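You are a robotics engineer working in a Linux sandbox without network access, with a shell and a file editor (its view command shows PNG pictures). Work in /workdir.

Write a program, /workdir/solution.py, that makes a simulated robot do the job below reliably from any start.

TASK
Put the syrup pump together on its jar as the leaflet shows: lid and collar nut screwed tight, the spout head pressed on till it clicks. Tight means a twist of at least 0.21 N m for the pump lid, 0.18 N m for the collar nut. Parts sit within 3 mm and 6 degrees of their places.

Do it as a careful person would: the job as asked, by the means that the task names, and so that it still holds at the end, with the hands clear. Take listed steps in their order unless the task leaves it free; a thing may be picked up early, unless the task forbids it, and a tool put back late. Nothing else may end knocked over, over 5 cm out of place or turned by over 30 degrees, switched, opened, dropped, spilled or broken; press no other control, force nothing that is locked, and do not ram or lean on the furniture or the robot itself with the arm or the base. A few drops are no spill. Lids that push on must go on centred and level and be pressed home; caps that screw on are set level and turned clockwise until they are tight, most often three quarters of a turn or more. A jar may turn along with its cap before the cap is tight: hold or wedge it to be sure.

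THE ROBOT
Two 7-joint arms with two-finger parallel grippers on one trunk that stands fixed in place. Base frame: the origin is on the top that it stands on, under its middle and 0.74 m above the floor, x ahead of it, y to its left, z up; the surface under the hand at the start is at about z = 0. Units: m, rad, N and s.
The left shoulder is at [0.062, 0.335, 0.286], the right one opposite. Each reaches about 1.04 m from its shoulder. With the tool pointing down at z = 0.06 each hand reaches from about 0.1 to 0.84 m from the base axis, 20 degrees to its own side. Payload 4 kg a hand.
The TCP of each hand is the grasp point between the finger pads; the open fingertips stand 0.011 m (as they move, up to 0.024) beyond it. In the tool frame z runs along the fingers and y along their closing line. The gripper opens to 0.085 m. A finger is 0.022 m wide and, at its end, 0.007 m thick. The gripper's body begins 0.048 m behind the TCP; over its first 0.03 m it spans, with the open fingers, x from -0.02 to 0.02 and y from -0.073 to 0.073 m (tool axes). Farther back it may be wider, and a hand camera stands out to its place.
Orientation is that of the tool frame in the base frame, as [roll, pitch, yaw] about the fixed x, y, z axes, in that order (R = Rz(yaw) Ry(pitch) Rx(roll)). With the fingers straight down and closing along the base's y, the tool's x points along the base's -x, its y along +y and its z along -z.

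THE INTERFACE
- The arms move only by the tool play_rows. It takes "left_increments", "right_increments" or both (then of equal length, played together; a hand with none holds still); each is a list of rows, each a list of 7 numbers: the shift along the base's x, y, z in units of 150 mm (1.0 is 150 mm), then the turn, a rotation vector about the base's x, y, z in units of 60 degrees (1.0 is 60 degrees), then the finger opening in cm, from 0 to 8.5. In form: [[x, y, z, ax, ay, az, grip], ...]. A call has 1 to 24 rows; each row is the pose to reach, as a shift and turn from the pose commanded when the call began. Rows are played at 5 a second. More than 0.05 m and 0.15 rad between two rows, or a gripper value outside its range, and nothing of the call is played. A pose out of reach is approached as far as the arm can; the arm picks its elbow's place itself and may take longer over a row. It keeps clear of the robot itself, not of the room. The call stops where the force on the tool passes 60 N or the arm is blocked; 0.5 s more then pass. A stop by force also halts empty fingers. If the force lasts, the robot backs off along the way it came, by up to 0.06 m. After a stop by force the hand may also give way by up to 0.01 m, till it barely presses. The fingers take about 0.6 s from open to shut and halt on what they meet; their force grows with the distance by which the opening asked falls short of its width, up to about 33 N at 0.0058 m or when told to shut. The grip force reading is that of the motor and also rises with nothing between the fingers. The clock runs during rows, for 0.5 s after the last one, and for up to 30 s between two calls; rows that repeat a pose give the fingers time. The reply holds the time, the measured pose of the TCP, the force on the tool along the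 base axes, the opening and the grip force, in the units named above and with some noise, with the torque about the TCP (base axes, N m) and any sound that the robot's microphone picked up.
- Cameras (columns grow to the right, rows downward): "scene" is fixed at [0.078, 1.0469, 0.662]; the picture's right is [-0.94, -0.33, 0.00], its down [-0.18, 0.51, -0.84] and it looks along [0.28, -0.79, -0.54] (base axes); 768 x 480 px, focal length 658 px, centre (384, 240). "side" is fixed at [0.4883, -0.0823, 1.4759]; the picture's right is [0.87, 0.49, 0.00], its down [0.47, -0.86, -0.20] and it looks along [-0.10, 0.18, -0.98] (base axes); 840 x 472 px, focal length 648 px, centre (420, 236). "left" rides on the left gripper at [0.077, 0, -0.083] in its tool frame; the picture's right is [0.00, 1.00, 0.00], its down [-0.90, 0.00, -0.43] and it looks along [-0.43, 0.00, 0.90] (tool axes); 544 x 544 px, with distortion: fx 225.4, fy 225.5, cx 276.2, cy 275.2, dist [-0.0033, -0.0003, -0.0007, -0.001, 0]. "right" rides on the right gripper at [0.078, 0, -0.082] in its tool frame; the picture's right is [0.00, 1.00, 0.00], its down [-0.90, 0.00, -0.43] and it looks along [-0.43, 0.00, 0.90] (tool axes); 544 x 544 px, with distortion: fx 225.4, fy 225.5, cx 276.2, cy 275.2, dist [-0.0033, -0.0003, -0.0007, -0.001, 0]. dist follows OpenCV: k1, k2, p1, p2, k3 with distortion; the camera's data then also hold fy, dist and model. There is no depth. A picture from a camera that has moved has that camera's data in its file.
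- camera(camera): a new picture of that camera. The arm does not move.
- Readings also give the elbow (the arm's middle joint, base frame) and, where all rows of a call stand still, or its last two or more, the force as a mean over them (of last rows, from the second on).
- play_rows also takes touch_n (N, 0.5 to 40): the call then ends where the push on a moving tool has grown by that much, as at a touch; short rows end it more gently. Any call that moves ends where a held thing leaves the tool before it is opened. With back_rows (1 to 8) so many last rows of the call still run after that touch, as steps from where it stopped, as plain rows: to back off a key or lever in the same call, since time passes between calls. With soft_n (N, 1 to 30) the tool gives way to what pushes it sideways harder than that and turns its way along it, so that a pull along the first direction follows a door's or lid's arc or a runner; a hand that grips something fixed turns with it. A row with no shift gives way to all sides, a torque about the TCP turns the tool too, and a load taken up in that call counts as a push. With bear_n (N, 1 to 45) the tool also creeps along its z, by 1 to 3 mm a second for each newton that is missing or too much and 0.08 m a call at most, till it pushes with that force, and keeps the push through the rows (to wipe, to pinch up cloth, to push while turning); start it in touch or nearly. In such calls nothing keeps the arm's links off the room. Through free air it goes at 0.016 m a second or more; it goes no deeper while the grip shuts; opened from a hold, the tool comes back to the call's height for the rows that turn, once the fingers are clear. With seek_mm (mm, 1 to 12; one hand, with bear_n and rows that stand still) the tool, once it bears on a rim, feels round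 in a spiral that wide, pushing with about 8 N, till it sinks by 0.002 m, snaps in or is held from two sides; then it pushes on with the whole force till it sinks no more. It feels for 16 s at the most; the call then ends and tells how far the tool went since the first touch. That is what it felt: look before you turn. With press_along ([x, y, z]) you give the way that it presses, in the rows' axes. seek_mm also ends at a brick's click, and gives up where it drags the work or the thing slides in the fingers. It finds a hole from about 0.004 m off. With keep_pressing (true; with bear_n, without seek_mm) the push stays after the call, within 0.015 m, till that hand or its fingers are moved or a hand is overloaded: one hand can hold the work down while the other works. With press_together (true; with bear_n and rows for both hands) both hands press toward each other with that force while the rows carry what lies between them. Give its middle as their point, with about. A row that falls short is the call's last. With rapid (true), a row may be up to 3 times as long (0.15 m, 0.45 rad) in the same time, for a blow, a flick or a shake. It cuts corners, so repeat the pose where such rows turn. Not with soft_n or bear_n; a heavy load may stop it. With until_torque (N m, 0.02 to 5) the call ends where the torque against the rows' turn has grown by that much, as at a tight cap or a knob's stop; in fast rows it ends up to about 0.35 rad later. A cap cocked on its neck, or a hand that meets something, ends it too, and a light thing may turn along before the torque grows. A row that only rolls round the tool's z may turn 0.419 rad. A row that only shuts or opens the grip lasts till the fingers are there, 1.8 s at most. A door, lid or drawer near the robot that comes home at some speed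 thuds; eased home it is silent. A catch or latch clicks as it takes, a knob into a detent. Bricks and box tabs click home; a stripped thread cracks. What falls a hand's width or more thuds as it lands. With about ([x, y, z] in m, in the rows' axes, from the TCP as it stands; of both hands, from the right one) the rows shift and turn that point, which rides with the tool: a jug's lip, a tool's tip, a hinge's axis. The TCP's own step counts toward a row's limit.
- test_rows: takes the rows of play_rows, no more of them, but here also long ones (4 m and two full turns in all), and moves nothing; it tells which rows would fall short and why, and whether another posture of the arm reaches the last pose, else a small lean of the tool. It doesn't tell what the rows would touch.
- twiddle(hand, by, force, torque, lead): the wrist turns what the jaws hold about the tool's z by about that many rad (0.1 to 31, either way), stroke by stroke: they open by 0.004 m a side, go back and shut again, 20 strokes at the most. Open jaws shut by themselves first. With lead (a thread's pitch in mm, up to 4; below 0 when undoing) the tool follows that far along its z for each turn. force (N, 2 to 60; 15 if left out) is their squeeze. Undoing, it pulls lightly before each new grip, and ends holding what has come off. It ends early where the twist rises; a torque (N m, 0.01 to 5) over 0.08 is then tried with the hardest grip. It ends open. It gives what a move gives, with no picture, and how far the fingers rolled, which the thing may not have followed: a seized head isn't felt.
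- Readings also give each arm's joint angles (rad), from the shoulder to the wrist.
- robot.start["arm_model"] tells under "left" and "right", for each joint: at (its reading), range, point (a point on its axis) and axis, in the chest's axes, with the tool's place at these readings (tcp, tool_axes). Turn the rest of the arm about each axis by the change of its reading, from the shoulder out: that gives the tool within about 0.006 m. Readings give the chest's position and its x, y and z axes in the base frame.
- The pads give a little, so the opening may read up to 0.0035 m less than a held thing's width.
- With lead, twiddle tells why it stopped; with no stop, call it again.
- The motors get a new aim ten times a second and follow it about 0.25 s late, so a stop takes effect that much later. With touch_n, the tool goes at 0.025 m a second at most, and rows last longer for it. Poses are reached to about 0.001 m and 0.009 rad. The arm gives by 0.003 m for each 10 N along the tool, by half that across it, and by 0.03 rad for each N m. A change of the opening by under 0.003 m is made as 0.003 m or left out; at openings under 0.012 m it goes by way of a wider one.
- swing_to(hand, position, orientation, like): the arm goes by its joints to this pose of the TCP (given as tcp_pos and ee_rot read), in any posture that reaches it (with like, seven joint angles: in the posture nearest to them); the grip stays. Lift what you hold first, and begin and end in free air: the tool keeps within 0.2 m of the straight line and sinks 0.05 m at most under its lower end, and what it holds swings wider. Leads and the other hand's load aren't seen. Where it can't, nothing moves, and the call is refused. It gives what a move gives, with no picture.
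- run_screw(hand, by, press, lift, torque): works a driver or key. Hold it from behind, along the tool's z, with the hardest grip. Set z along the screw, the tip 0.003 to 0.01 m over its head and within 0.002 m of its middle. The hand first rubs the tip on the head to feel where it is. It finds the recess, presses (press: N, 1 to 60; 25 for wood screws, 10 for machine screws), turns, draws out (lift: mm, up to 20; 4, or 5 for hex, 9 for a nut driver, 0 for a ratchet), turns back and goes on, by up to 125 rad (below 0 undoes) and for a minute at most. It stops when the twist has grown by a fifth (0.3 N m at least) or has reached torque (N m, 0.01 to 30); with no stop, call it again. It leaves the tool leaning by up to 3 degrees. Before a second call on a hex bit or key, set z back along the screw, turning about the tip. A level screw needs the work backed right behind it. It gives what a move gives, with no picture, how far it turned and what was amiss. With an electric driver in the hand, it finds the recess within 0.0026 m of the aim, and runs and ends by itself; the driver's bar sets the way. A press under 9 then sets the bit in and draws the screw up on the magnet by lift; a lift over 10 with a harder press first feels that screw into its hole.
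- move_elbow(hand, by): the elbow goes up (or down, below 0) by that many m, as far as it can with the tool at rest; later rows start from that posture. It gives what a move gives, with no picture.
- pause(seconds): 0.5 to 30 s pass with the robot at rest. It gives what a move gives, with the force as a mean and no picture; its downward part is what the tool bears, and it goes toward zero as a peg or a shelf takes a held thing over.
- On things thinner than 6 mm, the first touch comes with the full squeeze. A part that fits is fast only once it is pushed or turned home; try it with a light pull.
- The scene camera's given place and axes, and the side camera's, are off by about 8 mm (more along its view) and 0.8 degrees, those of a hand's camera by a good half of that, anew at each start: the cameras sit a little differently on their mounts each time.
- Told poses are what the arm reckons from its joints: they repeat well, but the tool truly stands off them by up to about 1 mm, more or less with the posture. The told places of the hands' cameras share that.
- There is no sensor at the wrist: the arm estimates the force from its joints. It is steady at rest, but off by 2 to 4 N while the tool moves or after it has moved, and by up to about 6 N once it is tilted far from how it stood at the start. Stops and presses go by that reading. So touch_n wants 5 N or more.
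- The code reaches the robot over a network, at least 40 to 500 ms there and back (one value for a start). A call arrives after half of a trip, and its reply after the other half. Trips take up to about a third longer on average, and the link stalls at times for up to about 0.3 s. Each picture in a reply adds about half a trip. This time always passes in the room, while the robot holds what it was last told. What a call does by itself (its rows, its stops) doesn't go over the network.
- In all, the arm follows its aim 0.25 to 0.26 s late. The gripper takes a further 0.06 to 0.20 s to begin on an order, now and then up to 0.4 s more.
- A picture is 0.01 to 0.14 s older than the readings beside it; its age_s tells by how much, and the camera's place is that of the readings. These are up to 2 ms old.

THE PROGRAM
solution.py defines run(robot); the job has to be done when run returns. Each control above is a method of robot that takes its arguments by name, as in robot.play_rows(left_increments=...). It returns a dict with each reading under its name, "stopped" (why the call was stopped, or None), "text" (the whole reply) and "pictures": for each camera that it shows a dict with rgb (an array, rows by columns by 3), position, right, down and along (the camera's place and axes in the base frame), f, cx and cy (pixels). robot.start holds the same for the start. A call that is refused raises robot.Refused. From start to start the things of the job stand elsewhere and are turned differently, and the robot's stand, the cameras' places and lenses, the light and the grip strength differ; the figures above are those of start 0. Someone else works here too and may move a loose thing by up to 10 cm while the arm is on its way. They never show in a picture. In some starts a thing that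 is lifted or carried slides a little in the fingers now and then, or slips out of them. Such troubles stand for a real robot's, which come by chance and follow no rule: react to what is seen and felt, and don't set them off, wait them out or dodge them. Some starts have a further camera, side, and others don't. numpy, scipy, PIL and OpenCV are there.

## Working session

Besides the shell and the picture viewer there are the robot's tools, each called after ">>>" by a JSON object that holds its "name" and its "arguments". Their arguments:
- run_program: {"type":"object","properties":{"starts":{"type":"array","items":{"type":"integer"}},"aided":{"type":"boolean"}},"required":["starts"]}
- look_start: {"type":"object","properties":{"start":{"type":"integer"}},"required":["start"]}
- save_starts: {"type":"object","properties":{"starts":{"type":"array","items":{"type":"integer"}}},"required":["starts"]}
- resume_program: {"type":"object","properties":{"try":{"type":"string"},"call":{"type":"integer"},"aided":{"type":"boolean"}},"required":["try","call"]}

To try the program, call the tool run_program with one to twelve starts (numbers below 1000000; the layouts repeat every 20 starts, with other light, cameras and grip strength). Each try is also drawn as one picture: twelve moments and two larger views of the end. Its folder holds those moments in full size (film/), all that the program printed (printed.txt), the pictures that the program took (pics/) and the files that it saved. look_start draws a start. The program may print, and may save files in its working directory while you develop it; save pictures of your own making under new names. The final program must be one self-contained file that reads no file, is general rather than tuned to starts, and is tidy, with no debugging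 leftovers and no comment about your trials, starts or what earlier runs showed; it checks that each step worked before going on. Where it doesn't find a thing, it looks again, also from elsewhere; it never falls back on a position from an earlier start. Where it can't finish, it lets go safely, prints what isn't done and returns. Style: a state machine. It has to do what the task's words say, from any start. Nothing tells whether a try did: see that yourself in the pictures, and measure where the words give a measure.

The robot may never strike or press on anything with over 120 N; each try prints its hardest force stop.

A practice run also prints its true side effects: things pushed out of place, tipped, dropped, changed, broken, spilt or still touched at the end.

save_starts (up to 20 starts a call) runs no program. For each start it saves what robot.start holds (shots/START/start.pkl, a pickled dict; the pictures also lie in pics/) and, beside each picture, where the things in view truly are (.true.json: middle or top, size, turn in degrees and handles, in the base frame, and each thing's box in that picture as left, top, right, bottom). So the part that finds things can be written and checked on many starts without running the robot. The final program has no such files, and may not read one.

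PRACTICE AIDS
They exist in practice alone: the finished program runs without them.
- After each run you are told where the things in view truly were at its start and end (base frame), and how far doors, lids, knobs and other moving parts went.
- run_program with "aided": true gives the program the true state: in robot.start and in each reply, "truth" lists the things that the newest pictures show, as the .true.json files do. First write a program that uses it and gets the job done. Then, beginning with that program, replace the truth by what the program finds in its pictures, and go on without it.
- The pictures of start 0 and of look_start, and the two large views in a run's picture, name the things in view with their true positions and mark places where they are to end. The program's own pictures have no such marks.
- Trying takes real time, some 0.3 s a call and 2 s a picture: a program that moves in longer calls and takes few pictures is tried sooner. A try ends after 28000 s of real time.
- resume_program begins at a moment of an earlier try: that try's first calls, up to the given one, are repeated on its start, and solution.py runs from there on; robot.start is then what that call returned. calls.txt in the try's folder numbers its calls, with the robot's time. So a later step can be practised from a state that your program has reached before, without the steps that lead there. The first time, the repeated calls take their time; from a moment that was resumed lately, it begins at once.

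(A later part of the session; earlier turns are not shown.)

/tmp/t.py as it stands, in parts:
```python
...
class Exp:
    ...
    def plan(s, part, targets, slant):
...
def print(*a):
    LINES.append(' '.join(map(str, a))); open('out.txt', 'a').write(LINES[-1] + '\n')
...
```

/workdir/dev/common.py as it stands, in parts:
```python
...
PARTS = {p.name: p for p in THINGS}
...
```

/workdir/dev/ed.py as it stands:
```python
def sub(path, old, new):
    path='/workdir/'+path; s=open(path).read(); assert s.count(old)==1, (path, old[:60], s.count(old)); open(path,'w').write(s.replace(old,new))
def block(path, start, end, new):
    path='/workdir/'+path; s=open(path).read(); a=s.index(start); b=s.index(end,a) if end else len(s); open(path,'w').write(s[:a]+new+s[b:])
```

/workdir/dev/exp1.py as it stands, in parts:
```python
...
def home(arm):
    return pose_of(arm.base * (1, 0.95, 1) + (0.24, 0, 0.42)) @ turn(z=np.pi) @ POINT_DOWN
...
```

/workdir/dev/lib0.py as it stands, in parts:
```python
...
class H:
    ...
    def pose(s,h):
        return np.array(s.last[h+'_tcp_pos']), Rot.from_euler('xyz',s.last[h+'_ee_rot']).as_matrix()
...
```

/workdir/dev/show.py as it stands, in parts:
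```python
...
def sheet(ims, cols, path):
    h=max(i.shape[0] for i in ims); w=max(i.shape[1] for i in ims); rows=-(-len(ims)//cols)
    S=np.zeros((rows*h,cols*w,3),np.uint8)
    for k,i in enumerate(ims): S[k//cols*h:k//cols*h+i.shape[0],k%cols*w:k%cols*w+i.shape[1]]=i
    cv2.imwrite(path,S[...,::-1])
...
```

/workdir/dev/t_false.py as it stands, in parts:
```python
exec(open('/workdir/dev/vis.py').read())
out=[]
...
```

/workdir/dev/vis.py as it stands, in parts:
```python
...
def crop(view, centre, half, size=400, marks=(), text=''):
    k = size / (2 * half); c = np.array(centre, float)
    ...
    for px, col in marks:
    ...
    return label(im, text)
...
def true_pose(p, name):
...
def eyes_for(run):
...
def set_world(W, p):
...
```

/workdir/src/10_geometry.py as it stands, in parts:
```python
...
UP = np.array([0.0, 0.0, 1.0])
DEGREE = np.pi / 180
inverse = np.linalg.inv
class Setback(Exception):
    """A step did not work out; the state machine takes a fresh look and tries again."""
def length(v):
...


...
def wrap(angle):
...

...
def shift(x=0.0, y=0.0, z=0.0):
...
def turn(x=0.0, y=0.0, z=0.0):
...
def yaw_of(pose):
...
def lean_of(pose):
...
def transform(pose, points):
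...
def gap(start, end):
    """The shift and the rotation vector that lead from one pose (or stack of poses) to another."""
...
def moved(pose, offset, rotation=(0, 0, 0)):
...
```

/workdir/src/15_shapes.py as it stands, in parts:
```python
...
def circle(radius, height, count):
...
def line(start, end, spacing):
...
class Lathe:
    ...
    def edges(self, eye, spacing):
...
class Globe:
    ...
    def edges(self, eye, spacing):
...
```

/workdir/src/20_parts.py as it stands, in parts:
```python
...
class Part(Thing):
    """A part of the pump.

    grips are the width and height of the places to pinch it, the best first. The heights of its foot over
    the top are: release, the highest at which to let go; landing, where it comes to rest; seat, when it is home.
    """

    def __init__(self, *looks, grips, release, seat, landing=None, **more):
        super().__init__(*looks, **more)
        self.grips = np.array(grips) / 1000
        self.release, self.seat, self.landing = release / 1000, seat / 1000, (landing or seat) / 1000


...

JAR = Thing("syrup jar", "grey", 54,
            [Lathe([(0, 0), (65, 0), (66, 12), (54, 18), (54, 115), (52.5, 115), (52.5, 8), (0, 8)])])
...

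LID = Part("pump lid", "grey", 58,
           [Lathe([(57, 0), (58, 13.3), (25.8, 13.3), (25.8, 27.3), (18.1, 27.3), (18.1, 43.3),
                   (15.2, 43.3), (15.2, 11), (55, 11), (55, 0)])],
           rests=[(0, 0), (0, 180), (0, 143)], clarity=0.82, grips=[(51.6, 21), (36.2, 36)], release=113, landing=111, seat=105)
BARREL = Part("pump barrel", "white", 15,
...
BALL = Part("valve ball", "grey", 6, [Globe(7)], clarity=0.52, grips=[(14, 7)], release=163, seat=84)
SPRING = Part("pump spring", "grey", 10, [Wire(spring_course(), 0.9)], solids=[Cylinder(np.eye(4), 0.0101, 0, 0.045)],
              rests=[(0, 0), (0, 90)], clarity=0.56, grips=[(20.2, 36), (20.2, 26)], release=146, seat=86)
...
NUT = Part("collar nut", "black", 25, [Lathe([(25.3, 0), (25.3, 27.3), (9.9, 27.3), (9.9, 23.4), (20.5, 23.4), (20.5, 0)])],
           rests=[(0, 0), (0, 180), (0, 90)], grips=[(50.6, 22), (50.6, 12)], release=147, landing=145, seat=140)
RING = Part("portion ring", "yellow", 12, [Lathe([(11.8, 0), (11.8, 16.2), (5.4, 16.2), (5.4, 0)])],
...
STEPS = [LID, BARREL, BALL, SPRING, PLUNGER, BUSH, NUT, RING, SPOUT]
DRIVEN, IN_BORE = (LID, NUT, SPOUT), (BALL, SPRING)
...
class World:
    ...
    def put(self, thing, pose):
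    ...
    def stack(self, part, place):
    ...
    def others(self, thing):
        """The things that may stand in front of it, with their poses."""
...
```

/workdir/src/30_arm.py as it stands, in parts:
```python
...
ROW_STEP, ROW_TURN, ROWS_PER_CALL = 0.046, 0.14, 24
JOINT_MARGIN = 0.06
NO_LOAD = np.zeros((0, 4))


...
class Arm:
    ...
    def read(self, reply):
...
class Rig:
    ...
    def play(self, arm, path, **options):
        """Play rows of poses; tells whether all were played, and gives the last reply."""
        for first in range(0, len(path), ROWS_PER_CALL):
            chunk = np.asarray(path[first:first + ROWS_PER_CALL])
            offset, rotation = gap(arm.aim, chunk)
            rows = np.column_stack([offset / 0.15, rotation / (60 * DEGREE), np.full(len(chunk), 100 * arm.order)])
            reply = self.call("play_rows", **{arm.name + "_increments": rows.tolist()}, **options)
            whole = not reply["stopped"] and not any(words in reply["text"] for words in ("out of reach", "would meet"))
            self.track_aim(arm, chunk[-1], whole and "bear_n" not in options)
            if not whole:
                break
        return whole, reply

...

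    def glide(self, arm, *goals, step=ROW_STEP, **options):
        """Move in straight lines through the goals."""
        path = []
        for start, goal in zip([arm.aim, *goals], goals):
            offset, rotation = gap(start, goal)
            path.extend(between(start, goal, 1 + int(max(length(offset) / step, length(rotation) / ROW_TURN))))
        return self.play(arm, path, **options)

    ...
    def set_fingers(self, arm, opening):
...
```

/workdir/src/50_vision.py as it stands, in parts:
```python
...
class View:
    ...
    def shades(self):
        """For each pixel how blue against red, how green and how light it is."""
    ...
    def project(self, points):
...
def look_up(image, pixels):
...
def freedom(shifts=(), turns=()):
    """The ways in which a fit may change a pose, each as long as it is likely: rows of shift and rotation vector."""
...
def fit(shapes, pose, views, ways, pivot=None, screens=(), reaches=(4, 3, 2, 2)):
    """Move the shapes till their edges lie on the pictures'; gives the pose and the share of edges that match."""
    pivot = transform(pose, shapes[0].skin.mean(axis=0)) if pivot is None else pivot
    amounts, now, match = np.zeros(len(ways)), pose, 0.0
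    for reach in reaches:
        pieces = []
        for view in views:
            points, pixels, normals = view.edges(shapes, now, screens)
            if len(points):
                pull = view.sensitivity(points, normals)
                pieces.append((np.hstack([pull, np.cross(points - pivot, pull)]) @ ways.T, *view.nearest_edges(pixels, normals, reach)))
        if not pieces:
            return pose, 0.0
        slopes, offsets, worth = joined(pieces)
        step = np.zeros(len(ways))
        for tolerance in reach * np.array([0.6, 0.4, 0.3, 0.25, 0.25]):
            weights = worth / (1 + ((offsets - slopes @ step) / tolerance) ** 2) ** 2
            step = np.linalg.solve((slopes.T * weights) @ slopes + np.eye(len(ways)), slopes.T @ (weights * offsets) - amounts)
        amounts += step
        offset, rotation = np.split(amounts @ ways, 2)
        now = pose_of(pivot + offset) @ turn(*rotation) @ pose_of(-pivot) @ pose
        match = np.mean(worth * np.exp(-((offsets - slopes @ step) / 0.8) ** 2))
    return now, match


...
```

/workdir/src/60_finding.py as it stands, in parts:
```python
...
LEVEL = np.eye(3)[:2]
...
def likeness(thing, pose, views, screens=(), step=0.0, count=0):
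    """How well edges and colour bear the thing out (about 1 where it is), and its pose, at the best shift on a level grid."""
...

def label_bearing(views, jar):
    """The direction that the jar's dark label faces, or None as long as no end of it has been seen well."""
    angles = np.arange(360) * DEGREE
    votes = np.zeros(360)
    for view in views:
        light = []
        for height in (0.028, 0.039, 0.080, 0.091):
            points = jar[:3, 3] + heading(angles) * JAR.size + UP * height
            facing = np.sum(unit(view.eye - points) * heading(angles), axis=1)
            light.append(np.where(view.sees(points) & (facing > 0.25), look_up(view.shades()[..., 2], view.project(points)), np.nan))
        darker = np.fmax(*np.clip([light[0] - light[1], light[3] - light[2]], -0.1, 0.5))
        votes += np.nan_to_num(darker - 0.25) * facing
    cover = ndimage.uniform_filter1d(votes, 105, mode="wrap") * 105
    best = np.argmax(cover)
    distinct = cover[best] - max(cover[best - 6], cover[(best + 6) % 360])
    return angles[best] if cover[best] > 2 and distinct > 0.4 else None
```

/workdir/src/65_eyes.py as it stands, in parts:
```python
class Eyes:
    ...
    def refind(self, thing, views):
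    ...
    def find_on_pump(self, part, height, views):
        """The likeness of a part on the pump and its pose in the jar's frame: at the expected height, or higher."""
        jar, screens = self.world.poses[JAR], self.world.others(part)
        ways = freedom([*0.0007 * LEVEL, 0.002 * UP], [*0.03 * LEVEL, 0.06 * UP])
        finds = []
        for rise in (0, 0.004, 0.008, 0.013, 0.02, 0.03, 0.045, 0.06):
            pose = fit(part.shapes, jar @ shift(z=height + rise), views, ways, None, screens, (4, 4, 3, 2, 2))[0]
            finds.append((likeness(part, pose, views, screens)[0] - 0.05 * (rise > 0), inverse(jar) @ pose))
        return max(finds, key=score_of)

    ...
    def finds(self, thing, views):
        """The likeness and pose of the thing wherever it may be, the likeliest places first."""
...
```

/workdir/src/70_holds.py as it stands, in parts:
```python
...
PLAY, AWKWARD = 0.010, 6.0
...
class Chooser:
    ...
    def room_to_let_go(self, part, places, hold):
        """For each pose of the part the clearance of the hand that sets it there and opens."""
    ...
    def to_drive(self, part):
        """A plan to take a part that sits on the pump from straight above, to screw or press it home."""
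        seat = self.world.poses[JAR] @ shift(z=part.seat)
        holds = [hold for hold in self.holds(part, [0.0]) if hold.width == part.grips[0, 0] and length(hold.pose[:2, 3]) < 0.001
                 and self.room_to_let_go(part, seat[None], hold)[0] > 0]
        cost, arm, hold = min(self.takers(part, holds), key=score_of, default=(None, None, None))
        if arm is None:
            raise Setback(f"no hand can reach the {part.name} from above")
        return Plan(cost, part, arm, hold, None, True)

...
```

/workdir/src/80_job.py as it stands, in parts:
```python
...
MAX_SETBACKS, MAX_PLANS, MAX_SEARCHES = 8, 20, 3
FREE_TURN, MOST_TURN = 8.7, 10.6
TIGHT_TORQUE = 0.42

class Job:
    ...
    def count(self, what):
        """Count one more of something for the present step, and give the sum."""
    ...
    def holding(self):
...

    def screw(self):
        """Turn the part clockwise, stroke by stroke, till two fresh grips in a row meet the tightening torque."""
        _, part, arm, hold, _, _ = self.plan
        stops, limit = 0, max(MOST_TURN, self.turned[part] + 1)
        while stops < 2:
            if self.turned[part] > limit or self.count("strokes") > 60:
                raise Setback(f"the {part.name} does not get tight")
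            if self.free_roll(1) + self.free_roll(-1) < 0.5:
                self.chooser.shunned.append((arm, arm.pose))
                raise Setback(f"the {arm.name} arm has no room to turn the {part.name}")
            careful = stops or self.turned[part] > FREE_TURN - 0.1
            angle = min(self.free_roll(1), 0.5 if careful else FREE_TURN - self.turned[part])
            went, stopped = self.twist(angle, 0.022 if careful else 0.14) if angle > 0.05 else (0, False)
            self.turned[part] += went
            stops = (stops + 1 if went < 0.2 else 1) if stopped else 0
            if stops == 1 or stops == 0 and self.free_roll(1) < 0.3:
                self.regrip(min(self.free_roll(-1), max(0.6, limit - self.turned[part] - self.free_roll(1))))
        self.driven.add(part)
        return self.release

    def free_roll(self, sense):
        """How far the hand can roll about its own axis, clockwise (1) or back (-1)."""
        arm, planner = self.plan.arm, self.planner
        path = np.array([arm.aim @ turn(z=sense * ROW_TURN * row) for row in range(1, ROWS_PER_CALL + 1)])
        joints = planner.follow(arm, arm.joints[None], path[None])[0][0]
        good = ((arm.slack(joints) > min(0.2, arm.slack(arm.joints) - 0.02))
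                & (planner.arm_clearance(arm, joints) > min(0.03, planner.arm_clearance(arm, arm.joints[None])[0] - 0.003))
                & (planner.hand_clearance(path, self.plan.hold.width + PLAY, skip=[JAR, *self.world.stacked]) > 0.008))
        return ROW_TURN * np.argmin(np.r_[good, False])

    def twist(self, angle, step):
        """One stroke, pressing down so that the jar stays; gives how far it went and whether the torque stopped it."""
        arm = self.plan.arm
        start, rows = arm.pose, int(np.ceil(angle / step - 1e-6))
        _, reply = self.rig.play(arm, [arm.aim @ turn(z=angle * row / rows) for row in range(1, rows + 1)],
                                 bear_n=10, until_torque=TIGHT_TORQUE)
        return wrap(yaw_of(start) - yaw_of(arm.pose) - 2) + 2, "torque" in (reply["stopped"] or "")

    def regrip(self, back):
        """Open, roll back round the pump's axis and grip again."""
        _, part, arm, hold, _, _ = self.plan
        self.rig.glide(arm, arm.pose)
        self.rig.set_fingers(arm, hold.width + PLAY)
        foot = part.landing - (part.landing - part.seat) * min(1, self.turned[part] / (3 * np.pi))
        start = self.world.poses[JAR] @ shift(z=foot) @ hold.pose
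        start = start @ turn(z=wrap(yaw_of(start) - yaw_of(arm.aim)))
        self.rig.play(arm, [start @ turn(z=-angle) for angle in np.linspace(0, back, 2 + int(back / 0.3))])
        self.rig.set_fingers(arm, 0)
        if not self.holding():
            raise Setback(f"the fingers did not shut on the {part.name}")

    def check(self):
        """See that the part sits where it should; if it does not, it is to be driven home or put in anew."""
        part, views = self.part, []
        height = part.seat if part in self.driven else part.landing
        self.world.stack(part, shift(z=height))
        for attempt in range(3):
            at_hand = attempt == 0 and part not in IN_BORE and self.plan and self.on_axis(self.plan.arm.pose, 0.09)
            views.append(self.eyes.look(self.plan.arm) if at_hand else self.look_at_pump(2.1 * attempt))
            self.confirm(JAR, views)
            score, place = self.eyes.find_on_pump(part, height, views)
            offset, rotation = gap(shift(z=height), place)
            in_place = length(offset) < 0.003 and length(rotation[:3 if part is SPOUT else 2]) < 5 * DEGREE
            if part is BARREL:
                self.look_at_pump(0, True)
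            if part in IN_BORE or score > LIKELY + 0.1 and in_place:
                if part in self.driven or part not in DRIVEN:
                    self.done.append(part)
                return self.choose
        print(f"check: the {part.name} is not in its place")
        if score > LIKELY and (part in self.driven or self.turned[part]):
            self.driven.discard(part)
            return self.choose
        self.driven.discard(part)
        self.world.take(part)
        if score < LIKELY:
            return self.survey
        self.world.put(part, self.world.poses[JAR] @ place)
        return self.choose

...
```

```bash
cd /workdir
python3 - <<'E'
exec(open('/workdir/dev/ed.py').read())
block('src/30_arm.py','            self.track_aim(arm, chunk[-1], whole','    def glide(','''            self.track_aim(arm, chunk[-1], whole, options)
            if not whole:
                break
        return whole, reply

    @staticmethod
    def track_aim(arm, told, whole, options):
        """Rows count from the commanded pose: follow it, and learn it better from the readings after free moves."""
        offset, rotation = gap(arm.aim, told)
        if not whole and "touch_n" in options:
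            share = gap(arm.aim, arm.pose)[0] @ offset / (offset @ offset + 1e-12)
            arm.aim, arm.aim_readings = moved(arm.aim, share * offset, share * rotation), 0
        elif not whole:
            arm.aim, arm.aim_readings = arm.pose, 0
        elif "bear_n" in options:
            arm.aim, arm.aim_readings = moved(told, UP * (arm.pose[2, 3] - told[2, 3] - GIVE * options["bear_n"])), 0
        elif (length(offset) > 0.004 or length(rotation) > 0.1) and length(arm.force) < 7:
            arm.aim_readings += 1
            arm.aim = moved(told, *np.divide(gap(told, arm.pose), arm.aim_readings))
        else:
            arm.aim = told

''')
sub('src/30_arm.py','JOINT_MARGIN = 0.06\n','JOINT_MARGIN = 0.06\nGIVE = 0.0003  # metres that the arm yields for each newton along the tool\n')
sub('src/20_parts.py','''    the top are: release, the highest at which to let go; landing, where it comes to rest; seat, when it is home.
    """

    def __init__(self, *looks, grips, release, seat, landing=None, **more):''','''    the top are: release, the highest at which to let go; landing, where it comes to rest; seat, when it is home.
    turns is how often it goes round on its thread from landing to seat.
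    """

    def __init__(self, *looks, grips, release, seat, landing=None, turns=0, **more):''')
sub('src/20_parts.py','''        self.grips = np.array(grips) / 1000
''','''        self.grips, self.thread = np.array(grips) / 1000, 2 * np.pi * turns
''')
sub('src/20_parts.py','release=113, landing=111, seat=105)','\n           release=113, landing=111, seat=105, turns=1.5)')
sub('src/20_parts.py','grips=[(50.6, 22), (50.6, 12)], release=147, landing=145, seat=140)','grips=[(50.6, 22), (50.6, 12), (50.6, 25.5)],\n           release=147, landing=145.2, seat=136.3, turns=3)')
sub('src/70_holds.py','self.room_to_let_go(part, seat[None], hold)[0] > 0]','self.room_to_let_go(part, seat[None], hold)[0] > 0.0015]')
block('src/80_job.py','    def screw(self):','    def free_roll(','''    def screw(self):
        """Turn the part clockwise, stroke by stroke, till two fresh grips in a row meet the tightening torque."""
        _, part, arm, _, _, _ = self.plan
        stops, free, limit = 0, part.thread - 0.7, max(part.thread, self.turned[part]) + np.pi
        while stops < 2:
            if self.turned[part] > limit or self.count("strokes") > 80:
                raise Setback(f"the {part.name} does not get tight")
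            if self.free_roll(1) + self.free_roll(-1) < 0.5:
                self.chooser.shunned.append((arm, arm.pose))
                raise Setback(f"the {arm.name} arm has no room to turn the {part.name}")
            careful = stops or self.turned[part] > free - 0.1
            angle = min(self.free_roll(1), 0.5 if careful else free - self.turned[part])
            went, stopped = self.twist(angle, 0.022 if careful else ROW_TURN) if angle > 0.05 else (0, False)
            self.turned[part] += went
            stops = (stops + 1 if went < 0.2 else 1) if stopped else 0
            if stops == 1 or stops == 0 and self.free_roll(1) < 0.3:
                self.regrip(min(self.free_roll(-1), max(0.7, part.thread + 0.7 - self.turned[part] - self.free_roll(1))))
        self.driven.add(part)
        return self.release

''')
block('src/80_job.py','    def twist(self','    def check(self)','''    def twist(self, angle, step):
        """One stroke, pressing down so that the jar stays; gives how far it went and whether the torque stopped it.

        The hand circles the pump's axis as it turns, which tells where that is.
        """
        arm, jar = self.plan.arm, self.world.poses[JAR]
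        start, rows = arm.pose, int(np.ceil(angle / step - 1e-6))
        _, reply = self.rig.play(arm, [arm.aim @ turn(z=angle * row / rows) for row in range(1, rows + 1)],
                                 bear_n=10, until_torque=TIGHT_TORQUE)
        self.world.put(JAR, moved(jar, ((start + arm.pose) / 2 - jar)[:3, 3] * (1, 1, 0)))
        return wrap(yaw_of(start) - yaw_of(arm.pose) - 2) + 2, "torque" in (reply["stopped"] or "")

    def regrip(self, back):
        """Open, roll back round the pump's axis and grip again."""
        _, part, arm, hold, _, _ = self.plan
        self.rig.glide(arm, arm.pose)
        self.rig.set_fingers(arm, hold.width + PLAY)
        foot = np.interp(self.turned[part], (0, part.thread), (part.landing, part.seat))
        start = self.world.poses[JAR] @ shift(z=foot) @ hold.pose
        start = start @ turn(z=wrap(yaw_of(start) - yaw_of(arm.aim)))
        self.rig.play(arm, [start @ turn(z=-angle) for angle in np.linspace(0, back, 2 + int(back / 0.3))])
        self.rig.glide(arm, start @ turn(z=-back))
        self.rig.set_fingers(arm, 0)
        if not self.holding():
            raise Setback(f"the fingers did not shut on the {part.name}")

''')
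sub('src/80_job.py','FREE_TURN, MOST_TURN = 8.7, 10.6\n','')
E
grep -n "LID = " -A5 src/20_parts.py
cat > dev/t_onpump.py <<'E'
exec(open('/workdir/dev/vis.py').read())
import sys
rows=[]
for run in sys.argv[1:]:
    P, eyes, look = eyes_for(run); W = eyes.world; seen=Counter()
    for p in P:
        if not p['tag'].startswith(('after ', 'check ')) or 'syrup jar' not in p['T']: continue
        name = p['tag'][6:]; part = PARTS[name]; seen[name]+=1
        if seen[name] > 1: continue
        jar = true_pose(p, 'syrup jar'); W.poses = {JAR: jar}; W.stacked = {}
        i = STEPS.index(part)
        if 'pump lid' not in p['T']: continue
        lid = true_pose(p, 'pump lid'); off = lid[2,3]-LID.seat
        if length((lid-jar)[:2,3])>0.004: continue
        for q in STEPS[:i+1]:
            z = true_pose(p, q.name)[2,3] if q.name in p['T'] and q not in IN_BORE else q.seat+off
            W.stack(q, shift(z=z))
        v = look(p); 
        if i>0: W.put(JAR, eyes.refind(JAR,[v])[1])
        for q, present in ((part, 1), *[(n,0) for n in STEPS[i+1:] if n not in IN_BORE][:1]):
            if q in IN_BORE: continue
            h = W.stacked[q][2,3] if present else q.landing+off
            if not present: W.stack(q, shift(z=h))
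            s, place = eyes.find_on_pump(q, h, [v]); scr = W.others(q)
            m = fit(q.shapes, W.poses[JAR] @ place, [v], freedom([*0.0002*np.eye(3)]), None, scr, (2,))[1]
            n = len(v.edges(q.shapes, W.poses[JAR] @ place, scr)[0])
            print(f'{q.name:13s} present {present} score {s:.2f} match {m:.2f} n {n} dz {1000*(place[2,3]-h):.1f} lean {lean_of(place)/DEGREE:.1f} {run} {p["i"]}', flush=True)
E
export OMP_NUM_THREADS=1; (python3 dev/t_onpump.py 009_start20 009_start34 009_start39 010_start41 010_start42 010_start43 012_start60 012_start63 > /tmp/op1.txt 2>&1 &  python3 dev/t_onpump.py 010_start44 010_start45 010_start47 010_start49 010_start50 010_start51 010_start56 012_start64 > /tmp/op2.txt 2>&1; wait); sort /tmp/op1.txt /tmp/op2.txt | awk '{k=$1" "$2" "$4; s[k]=s[k]" "$6"/"$8"("$12")"} END{for(k in s) print k":"s[k]}' | sort
```

```text
75:LID = Part("pump lid", "grey", 58,
76-           [Lathe([(57, 0), (58, 13.3), (25.8, 13.3), (25.8, 27.3), (18.1, 27.3), (18.1, 43.3),
77-                   (15.2, 43.3), (15.2, 11), (55, 11), (55, 0)])],
78-           rests=[(0, 0), (0, 180), (0, 143)], clarity=0.82, grips=[(51.6, 21), (36.2, 36)], 
79-           release=113, landing=111, seat=105, turns=1.5)
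80-BARREL = Part("pump barrel", "white", 15,
collar nut 0: 0.11/0.12(0.3) 0.23/0.15(1.0) 0.23/0.19(1.4) 0.23/0.19(0.8) 0.26/0.15(1.1) 0.26/0.19(0.9) 0.27/0.14(0.8) 0.27/0.15(0.1) 0.28/0.16(0.8) 0.35/0.15(-1.5)
collar nut 1: 0.85/0.66(0.3) 0.97/0.58(0.3) 1.00/0.55(0.4) 1.03/0.60(0.9) 1.03/0.60(-0.3) 1.05/0.56(0.1) 1.06/0.60(0.3) 1.17/0.70(-0.6)
guide bush 0: 0.25/0.24(1.0) 0.27/0.25(-1.3) 0.29/0.22(1.7) 0.29/0.23(-1.0) 0.30/0.28(-0.9) 0.33/0.17(-0.7) 0.35/0.19(-1.4) 0.35/0.20(-0.3) 0.37/0.23(-0.9) 0.39/0.18(-1.7) 0.54/0.37(-0.7)
guide bush 1: 0.91/0.49(0.8) 0.94/0.54(-1.7) 0.95/0.44(0.5) 0.98/0.48(-0.0) 0.99/0.50(-0.6) 1.00/0.67(-0.2) 1.02/0.62(0.5) 1.02/0.64(-0.1) 1.03/0.59(-0.2) 1.07/0.55(0.1)
portion ring 0: 0.11/0.12(2.5) 0.11/0.13(-0.7) 0.12/0.15(2.0) 0.14/0.11(2.1) 0.14/0.14(-1.1) 0.14/0.15(-0.5) 0.15/0.14(1.2) 0.19/0.20(46.0)
portion ring 1: 0.87/0.76(-0.8) 1.07/0.61(0.7) 1.08/0.83(1.2) 1.09/0.77(1.0) 1.12/0.74(-0.4) 1.13/0.77(0.8) 1.13/0.81(2.2)
pump barrel 0: 0.05/0.06(44.6) 0.05/0.07(60.4) 0.05/0.18(-1.3) 0.06/0.08(44.7) 0.07/0.09(60.0) 0.11/0.20(1.7) 0.16/0.08(60.1) 0.17/0.09(60.5) 0.20/0.07(45.0) 0.21/0.08(59.6) 0.23/0.08(60.0) 0.23/0.09(45.3) 0.23/0.10(59.9) 0.24/0.08(60.6) 0.29/0.31(-1.2)
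pump barrel 1: 0.33/0.46(-0.3) 0.59/0.59(-1.2) 0.60/0.58(0.1) 0.61/0.63(-1.4) 0.67/0.49(0.1) 0.67/0.66(-1.3) 0.69/0.65(-0.7) 0.73/0.76(-1.0) 0.74/0.68(-0.9) 0.77/0.72(-0.9) 0.79/0.58(0.4) 0.84/0.57(0.5) 0.98/0.63(-0.2)
pump lid 1: 0.90/0.58(-0.5) 0.91/0.59(-1.5) 0.92/0.57(-0.9) 0.94/0.58(-0.9) 0.95/0.66(-1.7) 0.96/0.63(-0.8) 0.97/0.65(-1.1) 0.97/0.66(-1.6) 0.98/0.63(0.3) 0.98/0.66(-1.4) 0.99/0.59(-1.8) 1.00/0.70(-0.7) 1.00/0.71(-1.6) 1.06/0.68(-1.3) 1.08/0.76(-0.7)
pump plunger 0: 0.08/0.04(0.2) 0.12/0.08(47.4) 0.18/0.14(8.3) 0.19/0.14(7.3) 0.38/0.24(8.9) 0.42/0.06(-1.3) 0.43/0.11(7.0) 0.52/0.15(5.1) 0.63/0.14(44.7) 0.69/0.12(4.6) 0.73/0.05(8.0) 0.74/0.16(7.8) 0.80/0.06(9.2) 0.81/0.03(-0.5) 0.95/0.14(7.1) 0.97/0.05(-0.2) 0.99/0.10(5.3) 1.00/0.05(-1.2) 1.00/0.11(7.6) 1.00/0.16(8.7) 1.02/0.04(0.2) 1.02/0.06(0.3) 1.04/0.08(8.7) 1.05/0.08(6.9) 1.06/0.06(-0.1) 1.06/0.07(-0.2) 1.06/0.10(11.4) 1.07/0.13(6.9) 1.09/0.16(7.4) 1.09/0.46(44.5) 1.11/0.05(0.1) 1.15/0.08(0.3) 1.24/0.11(7.0) 1.27/0.29(8.8) 1.51/0.25(9.0)
pump plunger 1: 0.33/0.08(60.5) 1.15/0.53(-0.2) 1.22/0.50(-0.2) 1.27/0.59(-0.3) 1.37/0.56(0.4) 1.42/0.61(0.4) 1.47/0.62(6.3) 1.48/0.65(3.4) 1.54/0.56(7.0) 1.59/0.69(0.7) 1.63/0.73(0.5)
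spout head 0: -0.01/0.06(0.4) -0.02/0.07(30.6) 0.00/0.08(1.2) 0.01/0.05(0.0) 0.01/0.06(30.7) 0.05/0.13(30.2) 0.09/0.05(12.9)
spout head 1: 0.00/0.02(-0.0) 0.02/0.08(0.0) 1.02/0.63(0.7) 1.02/0.68(0.4) 1.04/0.64(-1.2) 1.06/0.70(-0.6)
```

```bash
cd /workdir; python3 - <<'E'
exec(open('/workdir/dev/ed.py').read())
sub('src/20_parts.py','(36.2, 36)], \n','(36.2, 36)],\n')
sub('src/50_vision.py','match = np.mean(worth * np.exp(-((offsets - slopes @ step) / 0.8) ** 2))','match = np.sum(worth * np.exp(-((offsets - slopes @ step) / 0.8) ** 2)) / (len(worth) + 10)')
sub('src/65_eyes.py','''            pose = fit(part.shapes, jar @ shift(z=height + rise), views, ways, None, screens, (4, 4, 3, 2, 2))[0]
            finds.append((likeness(part, pose, views, screens)[0] - 0.05 * (rise > 0), inverse(jar) @ pose))''','''            pose, match = fit(part.shapes, jar @ shift(z=height + rise), views, ways, None, screens, (4, 4, 3, 2, 2))
            finds.append((1.6 * match - 0.08 * (rise > 0), inverse(jar) @ pose))''')
E
export OMP_NUM_THREADS=1; (python3 dev/t_onpump.py 009_start20 009_start34 009_start39 010_start41 010_start42 010_start43 012_start60 012_start63 > /tmp/op1.txt 2>&1 &  python3 dev/t_onpump.py 010_start44 010_start45 010_start47 010_start49 010_start50 010_start51 010_start56 012_start64 > /tmp/op2.txt 2>&1; wait); sort /tmp/op1.txt /tmp/op2.txt | awk '{k=$1" "$2" "$4; s[k]=s[k]" "$6"("$12","$14")"} END{for(k in s) print k":"s[k]}' | sort; cat /tmp/op?.txt | awk '($4==1 && ($6<0.72 || $12>2.5 || $14>4)) || ($4==0 && $6>0.5)'
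```

```text
collar nut 0: 0.18(0.3,0.2) 0.20(0.8,0.1) 0.22(1.1,0.7) 0.22(0.1,0.3) 0.23(1.0,0.7) 0.23(-1.5,1.0) 0.24(0.8,0.6) 0.27(0.9,1.1) 0.28(0.8,1.4) 0.28(1.4,1.0)
collar nut 1: 0.81(0.4,0.3) 0.84(0.1,1.1) 0.86(0.3,0.5) 0.90(0.3,1.1) 0.91(0.9,0.8) 0.91(-0.3,1.2) 0.99(0.3,1.3) 1.04(-0.6,0.2)
guide bush 0: 0.24(-0.7,0.1) 0.24(-1.4,0.3) 0.28(-1.4,0.2) 0.28(-0.9,0.4) 0.31(-0.3,0.1) 0.32(-0.9,0.2) 0.33(-1.0,0.2) 0.36(-1.3,0.0) 0.37(3.0,0.1) 0.40(-0.9,0.1) 0.64(11.4,0.9)
guide bush 1: 0.71(-0.0,0.9) 0.73(-0.6,1.0) 0.73(-0.5,1.0) 0.75(-0.4,0.7) 0.78(-1.7,1.0) 0.78(0.1,0.4) 0.84(0.9,0.7) 0.87(-0.8,0.8) 0.95(-0.1,0.4) 0.98(-0.2,0.5)
portion ring 0: 0.15(2.1,0.1) 0.17(2.5,0.2) 0.19(-0.7,0.1) 0.20(1.2,0.1) 0.21(-1.1,0.1) 0.21(2.0,0.1) 0.22(-0.5,0.1) 0.27(29.3,0.5)
portion ring 1: 0.87(4.3,0.5) 1.01(-0.4,0.3) 1.04(-0.8,0.4) 1.07(0.8,0.5) 1.07(1.0,0.4) 1.16(1.2,0.4) 1.16(2.2,0.3)
pump barrel 0: 0.25(-1.4,0.6) 0.26(-0.5,0.7) 0.27(-1.3,0.3) 0.29(0.2,1.0) 0.30(1.7,1.3) 0.31(-0.0,1.2) 0.33(-0.9,1.3) 0.33(1.1,0.8) 0.38(1.1,0.3) 0.40(0.6,0.8) 0.40(1.0,0.3) 0.42(1.3,1.0) 0.45(0.5,0.8) 0.46(0.3,0.9) 0.47(-1.2,0.8)
pump barrel 1: 0.65(-0.3,1.4) 0.72(0.1,0.2) 0.85(0.1,0.1) 0.86(0.4,0.2) 0.86(0.5,1.3) 0.86(-1.2,1.1) 0.93(-1.4,0.4) 0.93(-0.2,0.8) 0.95(-0.7,0.6) 0.97(-1.3,0.4) 0.99(-0.9,0.8) 0.99(-1.0,0.6) 1.05(-0.9,0.3)
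pump lid 1: 0.88(-0.9,0.0) 0.90(-0.5,0.1) 0.90(-0.9,0.2) 0.91(-1.5,0.2) 0.92(-1.8,0.2) 0.99(-0.8,0.3) 0.99(0.3,0.4) 1.01(-1.1,0.1) 1.02(-1.7,0.2) 1.03(-1.4,0.4) 1.03(-1.6,0.3) 1.05(-1.3,0.2) 1.10(-1.6,0.3) 1.10(-0.7,0.1) 1.18(-0.7,0.3)
pump plunger 0: 0.06(0.2,0.2) 0.07(0.6,1.3) 0.07(6.9,0.5) 0.07(12.2,0.5) 0.07(7.0,0.6) 0.08(7.0,0.7) 0.08(7.6,0.1) 0.08(7.8,0.2) 0.08(7.9,0.2) 0.09(7.0,0.1) 0.09(7.4,0.6) 0.09(6.9,0.5) 0.10(-0.0,0.5) 0.10(8.0,0.1) 0.10(7.9,0.3) 0.11(-0.7,1.1) 0.12(6.9,0.6) 0.12(7.1,0.3) 0.12(44.7,0.7) 0.13(7.6,0.7) 0.13(8.3,0.1) 0.14(-1.2,1.8) 0.14(7.1,0.6) 0.14(5.1,0.9) 0.14(8.7,0.6) 0.15(6.9,1.2) 0.15(13.2,1.4) 0.15(7.5,0.6) 0.15(7.8,0.3) 0.16(7.4,1.2) 0.26(8.9,0.5) 0.30(14.2,0.3) 0.40(0.3,1.1) 0.47(0.6,0.8) 0.72(30.5,0.7)
pump plunger 1: 0.11(30.2,1.6) 0.72(-0.2,0.3) 0.76(-0.2,0.3) 0.81(0.4,1.3) 0.86(-0.3,0.4) 0.89(0.4,0.1) 0.91(0.7,0.5) 0.99(0.1,0.1) 1.00(0.7,0.6) 1.00(-0.4,0.3) 1.06(0.5,0.1)
spout head 0: 0.07(0.5,0.5) 0.07(0.0,0.1) 0.09(-0.4,0.1) 0.10(1.4,0.5) 0.10(0.4,0.2) 0.13(1.2,0.2) 0.14(60.1,0.5)
spout head 1: 0.01(-0.0,0.0) 0.08(0.0,0.0) 0.95(0.7,2.6) 0.96(-1.2,1.9) 1.04(0.4,1.0) 1.06(-0.6,1.1)
guide bush    present 1 score 0.71 match 0.44 n 119 dz -0.0 lean 0.9 009_start39 37
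portion ring  present 1 score 0.87 match 0.61 n 68 dz 4.3 lean 0.5 010_start42 55
spout head    present 1 score 0.01 match 0.00 n 2 dz -0.0 lean 0.0 010_start43 62
pump barrel   present 1 score 0.65 match 0.41 n 75 dz -0.3 lean 1.4 010_start47 19
pump plunger  present 1 score 0.11 match 0.12 n 33 dz 30.2 lean 1.6 010_start47 37
spout head    present 1 score 0.08 match 0.05 n 16 dz 0.0 lean 0.0 010_start47 61
pump plunger  present 0 score 0.72 match 0.50 n 47 dz 30.5 lean 0.7 010_start56 25
guide bush    present 0 score 0.64 match 0.47 n 111 dz 11.4 lean 0.9 012_start64 53
```

```bash
cd /workdir; cat > /tmp/v.py <<'E'
exec(open('/workdir/dev/vis.py').read())
ims=[]
P, eyes, look = eyes_for('012_start64')
for p in P:
    if p['tag'] in ('check pump barrel','check valve ball','check pump spring'):
        set_world(eyes.world,p); v=look(p); J=eyes.world.poses[JAR]
        loc=transform(inverse(J), v.eye)
        print(p['i'],p['tag'],loc*1000)
        if length(loc[:2])<0.01: ims.append(crop(v, v.project(transform(J,UP*0.157)), 45, 400, text=f"{p['i']} {p['tag']}"))
sheet(ims,3)
E
python3 /tmp/v.py; sed -n 1,30p dev/show.py
```

```text
23 check pump barrel [ 76.78 -50.31 301.  ]
24 check pump barrel [  1.67  -6.17 271.84]
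25 check pump barrel [-41.02  60.74 291.74]
26 check pump barrel [  1.23  -6.31 271.5 ]
27 check pump barrel [-60.95 -40.16 291.54]
28 check pump barrel [  0.58  -6.18 271.07]
37 check pump barrel [ 60.4   40.03 291.54]
38 check pump barrel [ -3.12  -6.6  271.4 ]
43 check valve ball [  1.49  -6.14 271.87]
48 check pump spring [  1.35  -6.12 272.24]
import sys, pickle, numpy as np, cv2
def pics(run):
    L = pickle.load(open(f'/workdir/runs/{run}/log.pkl','rb')); out=[]; last=L[0]['reply']
    for e in L:
        r=e['reply']
        if 'clock' in r: last=r
        if e['call']=='camera':
            for k,p in r['pictures'].items(): out.append(dict(n=e['n'],tag=e['tag'],cam=k,pic=p,last=last,truth=r.get('truth'),world=e.get('world')))
    return out
def sheet(ims, cols, path):
    h=max(i.shape[0] for i in ims); w=max(i.shape[1] for i in ims); rows=-(-len(ims)//cols)
    S=np.zeros((rows*h,cols*w,3),np.uint8)
    for k,i in enumerate(ims): S[k//cols*h:k//cols*h+i.shape[0],k%cols*w:k%cols*w+i.shape[1]]=i
    cv2.imwrite(path,S[...,::-1])
def label(im,t):
    im=np.ascontiguousarray(im).copy(); cv2.putText(im,t,(4,14),0,0.45,(0,0,0),3); cv2.putText(im,t,(4,14),0,0.45,(255,255,0),1); return im
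if __name__=='__main__':
    P=pics(sys.argv[1])
    if len(sys.argv)==2:
        for i,p in enumerate(P): print(i,p['n'],p['tag'],p['cam'])
    else:
        idx=[int(a) for a in sys.argv[2].split(',')]
        sheet([label(P[i]['pic']['rgb'],f"{i} {P[i]['tag']} {P[i]['cam']}") for i in idx],int(sys.argv[3]) if len(sys.argv)>3 else 3,'/workdir/view/s.png')Traceback (most recent call last):
  File "/tmp/v.py", line 10, in <module>
    sheet(ims,3)
    ~~~~~^^^^^^^
TypeError: sheet() missing 1 required positional argument: 'path'
```

```bash
cd /workdir; sed -i "s#sheet(ims,3)#P2=load('010_start47'); ims+=[cv2.resize(P2[i]['pic']['rgb'],(400,400)) for i in (37,61)]; sheet(ims,4,'view/s.png')#" /tmp/v.py; python3 /tmp/v.py >/dev/null
```

```text
(no output)
```

View /workdir/view/s.png

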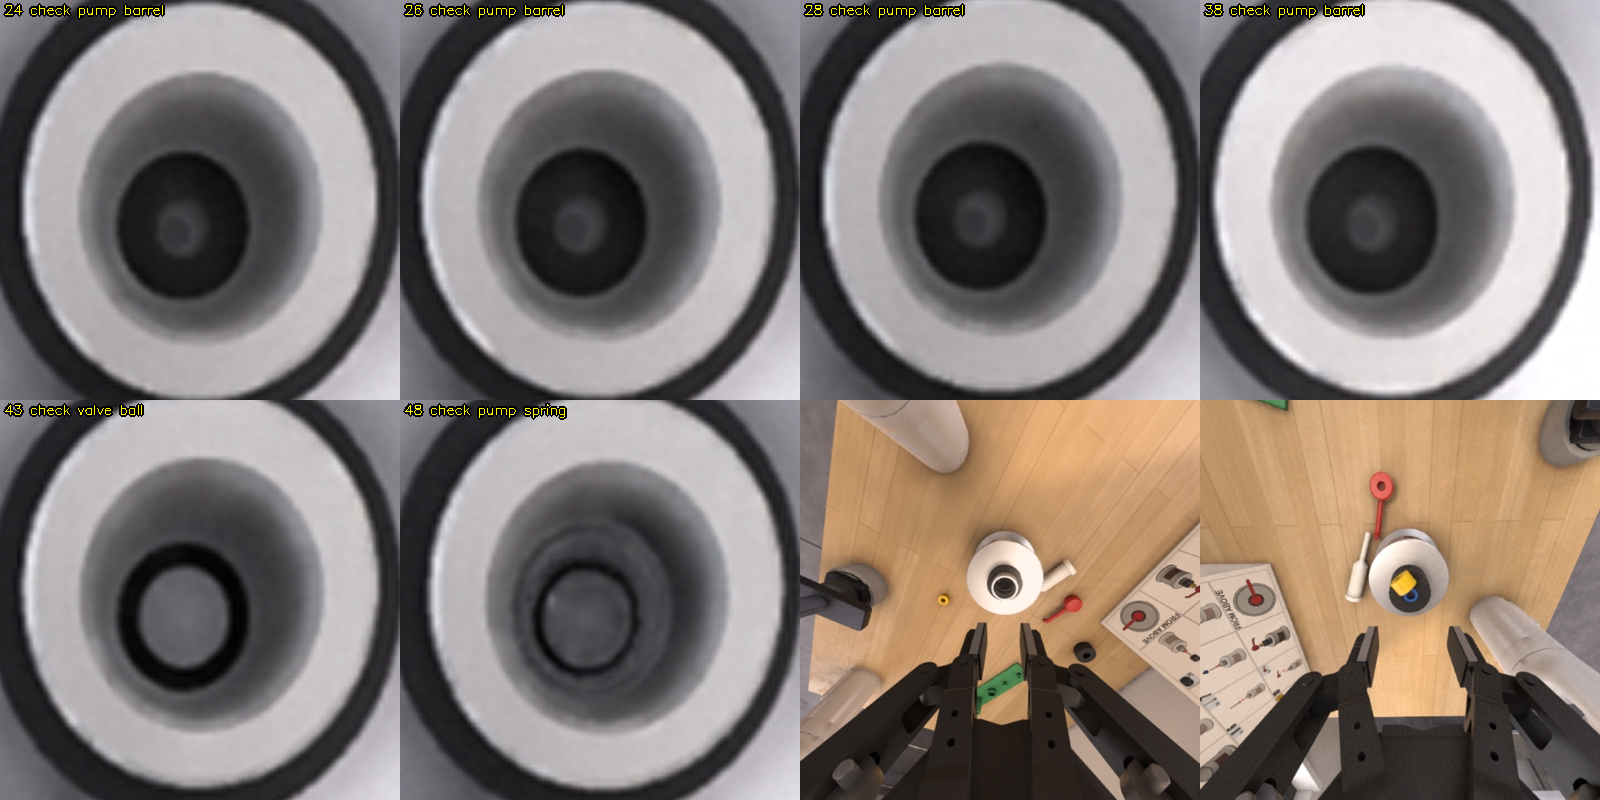

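```bash
cd /workdir; python3 - <<'E'
exec(open('/workdir/dev/ed.py').read())
sub('src/60_finding.py','def label_bearing(','''def bore_light(view, jar):
    """How light the middle and the rim of the barrel's floor are against its wall, seen straight down the bore."""
    offsets = 0.0007 * (np.array(list(np.ndindex(5, 5))) - 2) @ LEVEL
    light = view.shades()[..., 2]
    middle, rim, wall = (np.median(look_up(light, view.project(transform(jar, offsets[:, None] + circle(*ring, 24)[0]))), axis=1)
                         for ring in ((0.0053, 0.091), (0.0092, 0.088), (0.011, 0.118)))
    centred = np.argmin(rim)
    return {BALL: (middle - wall)[centred], SPRING: (rim - wall)[centred]}


def label_bearing(''')
E
cat > /tmp/v.py <<'E'
exec(open('/workdir/dev/vis.py').read())
for run in sys.argv[1:]:
  P, eyes, look = eyes_for(run); k=0
  for p in P:
    if p['tag'] in ('check pump barrel','check valve ball','check pump spring'):
        set_world(eyes.world,p); v=look(p); J=eyes.world.poses[JAR]
        if length(transform(inverse(J), v.eye)[:2])<0.015 and (p['tag']!='check pump barrel' or k<3):
            k+=1; J=eyes.refind(JAR,[v])[1]; print(run,p['i'],p['tag'],[round(float(x),2) for x in bore_light(v,J).values()])
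E
python3 /tmp/v.py 012_start64 012_start60 012_start63
```

```text
012_start64 24 check pump barrel [-0.79, -1.0]
012_start64 26 check pump barrel [-0.81, -1.02]
012_start64 28 check pump barrel [-0.82, -1.02]
012_start64 43 check valve ball [0.26, -1.59]
012_start64 48 check pump spring [0.1, -0.22]
012_start60 21 check pump barrel [-0.44, -0.55]
012_start60 23 check pump barrel [-0.46, -0.62]
012_start60 25 check pump barrel [-0.63, -0.82]
012_start63 96 check pump barrel [-0.45, -0.5]
012_start63 98 check pump barrel [-0.38, -0.6]
012_start63 100 check pump barrel [-0.53, -0.53]
```

```bash
cd /workdir; cat runs/012_start63/printed.txt | head -30; grep -n "leant\|blocked" runs/012_start63/out.txt | cut -c1-200; grep "^#" runs/012_start63/out.txt | head -70 | tr '\n' ';'
```

```text
align: a move ended early: stopped in row 4 (right hand): the held thing left the tool; the commanded pose is now the measured one
screw: the pump lid does not get tight
screw: the pump lid does not get tight
screw: the pump lid does not get tight
screw: the pump lid does not get tight
screw: the pump lid does not get tight
screw: the pump lid does not get tight
check: the pump lid is not in its place
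check: the pump barrel is not in its place
choose: no hand can take the pump barrel as it lies
check: the pump barrel is not in its place
choose: no hand can take the pump barrel as it lies
check: the pump barrel is not in its place
choose: no hand can take the pump barrel as it lies
survey: a move ended early: stopped in row 10 (right hand): the arm was blocked (upper arm on something outside); the commanded pose is now the measured one
check: the pump barrel is not in its place
choose: no hand can take the pump barrel as it lies
survey: a move ended early: stopped in row 10 (right hand): the arm was blocked (upper arm on something outside); the commanded pose is now the measured one
check: the pump barrel is not in its place
choose: no hand can take the pump barrel as it lies
survey: a move ended early: stopped in row 10 (right hand): the arm was blocked (upper arm on something outside); the commanded pose is now the measured one
check: the pump barrel is not in its place
choose: no hand can take the pump barrel as it lies
not done: pump barrel, valve ball, pump spring, pump plunger, guide bush, collar nut, portion ring, spout head
349:   #567 play_rows: the right upper arm leant on something, up to 53 N | hardest press of base, trunk or arm so far: 35 N | stopped in row 10 (right hand): the arm was blocked (upper arm on somethi
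350:survey: a move ended early: stopped in row 10 (right hand): the arm was blocked (upper arm on something outside); the commanded pose is now the measured one
415:   #618 play_rows: the right upper arm leant on something, up to 46 N | hardest press of base, trunk or arm so far: 35 N | stopped in row 10 (right hand): the arm was blocked (upper arm on somethi
416:survey: a move ended early: stopped in row 10 (right hand): the arm was blocked (upper arm on something outside); the commanded pose is now the measured one
479:   #667 play_rows: the right upper arm leant on something, up to 173 N | hardest press of base, trunk or arm so far: 171 N | stopped in row 10 (right hand): the arm was blocked (upper arm on somet
480:survey: a move ended early: stopped in row 10 (right hand): the arm was blocked (upper arm on something outside); the commanded pose is now the measured one
483:   #668 play_rows: the right upper arm leant on something, up to 12 N | hardest press of base, trunk or arm so far: 171 N
484:   #669 swing_to: the right upper arm leant on something, up to 15 N | hardest press of base, trunk or arm so far: 171 N
#0 t=0 survey pump lid;#24 t=37 choose pump lid;#24 t=37 approach pump lid;#31 t=58 grip pump lid;#34 t=64 lift pump lid;#35 t=65 align pump lid;#36 t=67 recover pump lid;#39 t=71 survey pump lid;#67 t=130 choose pump lid;#67 t=130 approach pump lid;#74 t=145 grip pump lid;#77 t=151 lift pump lid;#78 t=153 align pump lid;#85 t=163 insert pump lid;#86 t=164 release pump lid;#89 t=168 check pump lid;#91 t=169 choose pump lid;#91 t=169 approach pump lid;#97 t=176 grip pump lid;#100 t=181 screw pump lid;#123 t=251 recover pump lid;#126 t=256 survey pump lid;#155 t=326 choose pump lid;#155 t=326 approach pump lid;#162 t=338 grip pump lid;#165 t=343 screw pump lid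;#168 t=363 recover pump lid;#171 t=367 survey pump lid;#199 t=426 choose pump lid;#199 t=426 approach pump lid;#206 t=439 grip pump lid;#209 t=445 screw pump lid;#212 t=462 recover pump lid;#215 t=466 survey pump lid;#243 t=524 choose pump lid;#243 t=524 approach pump lid;#250 t=537 grip pump lid;#253 t=542 screw pump lid;#256 t=560 recover pump lid;#259 t=564 survey pump lid;#287 t=622 choose pump lid;#287 t=622 approach pump lid;#294 t=634 grip pump lid;#297 t=640 screw pump lid;#300 t=658 recover pump lid;#303 t=662 survey pump lid;#331 t=721 choose pump lid;#331 t=721 approach pump lid;#338 t=733 grip pump lid;#341 t=739 screw pump lid;#348 t=762 recover pump lid;#351 t=766 survey pump lid;#378 t=823 choose pump lid;#378 t=823 approach pump lid;#385 t=834 grip pump lid;#388 t=840 screw pump lid;#394 t=850 release pump lid;#397 t=853 check pump lid;#406 t=869 choose pump lid;#406 t=869 approach pump lid;#412 t=879 grip pump lid;#415 t=885 screw pump lid;#421 t=894 release pump lid;#424 t=898 check pump lid;#426 t=899 choose pump barrel;#426 t=899 approach pump barrel;#426 t=899 choose pump barrel;#426 t=899 approach pump barrel;#433 t=916 grip pump barrel;#436 t=921 lift pump barrel;
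```

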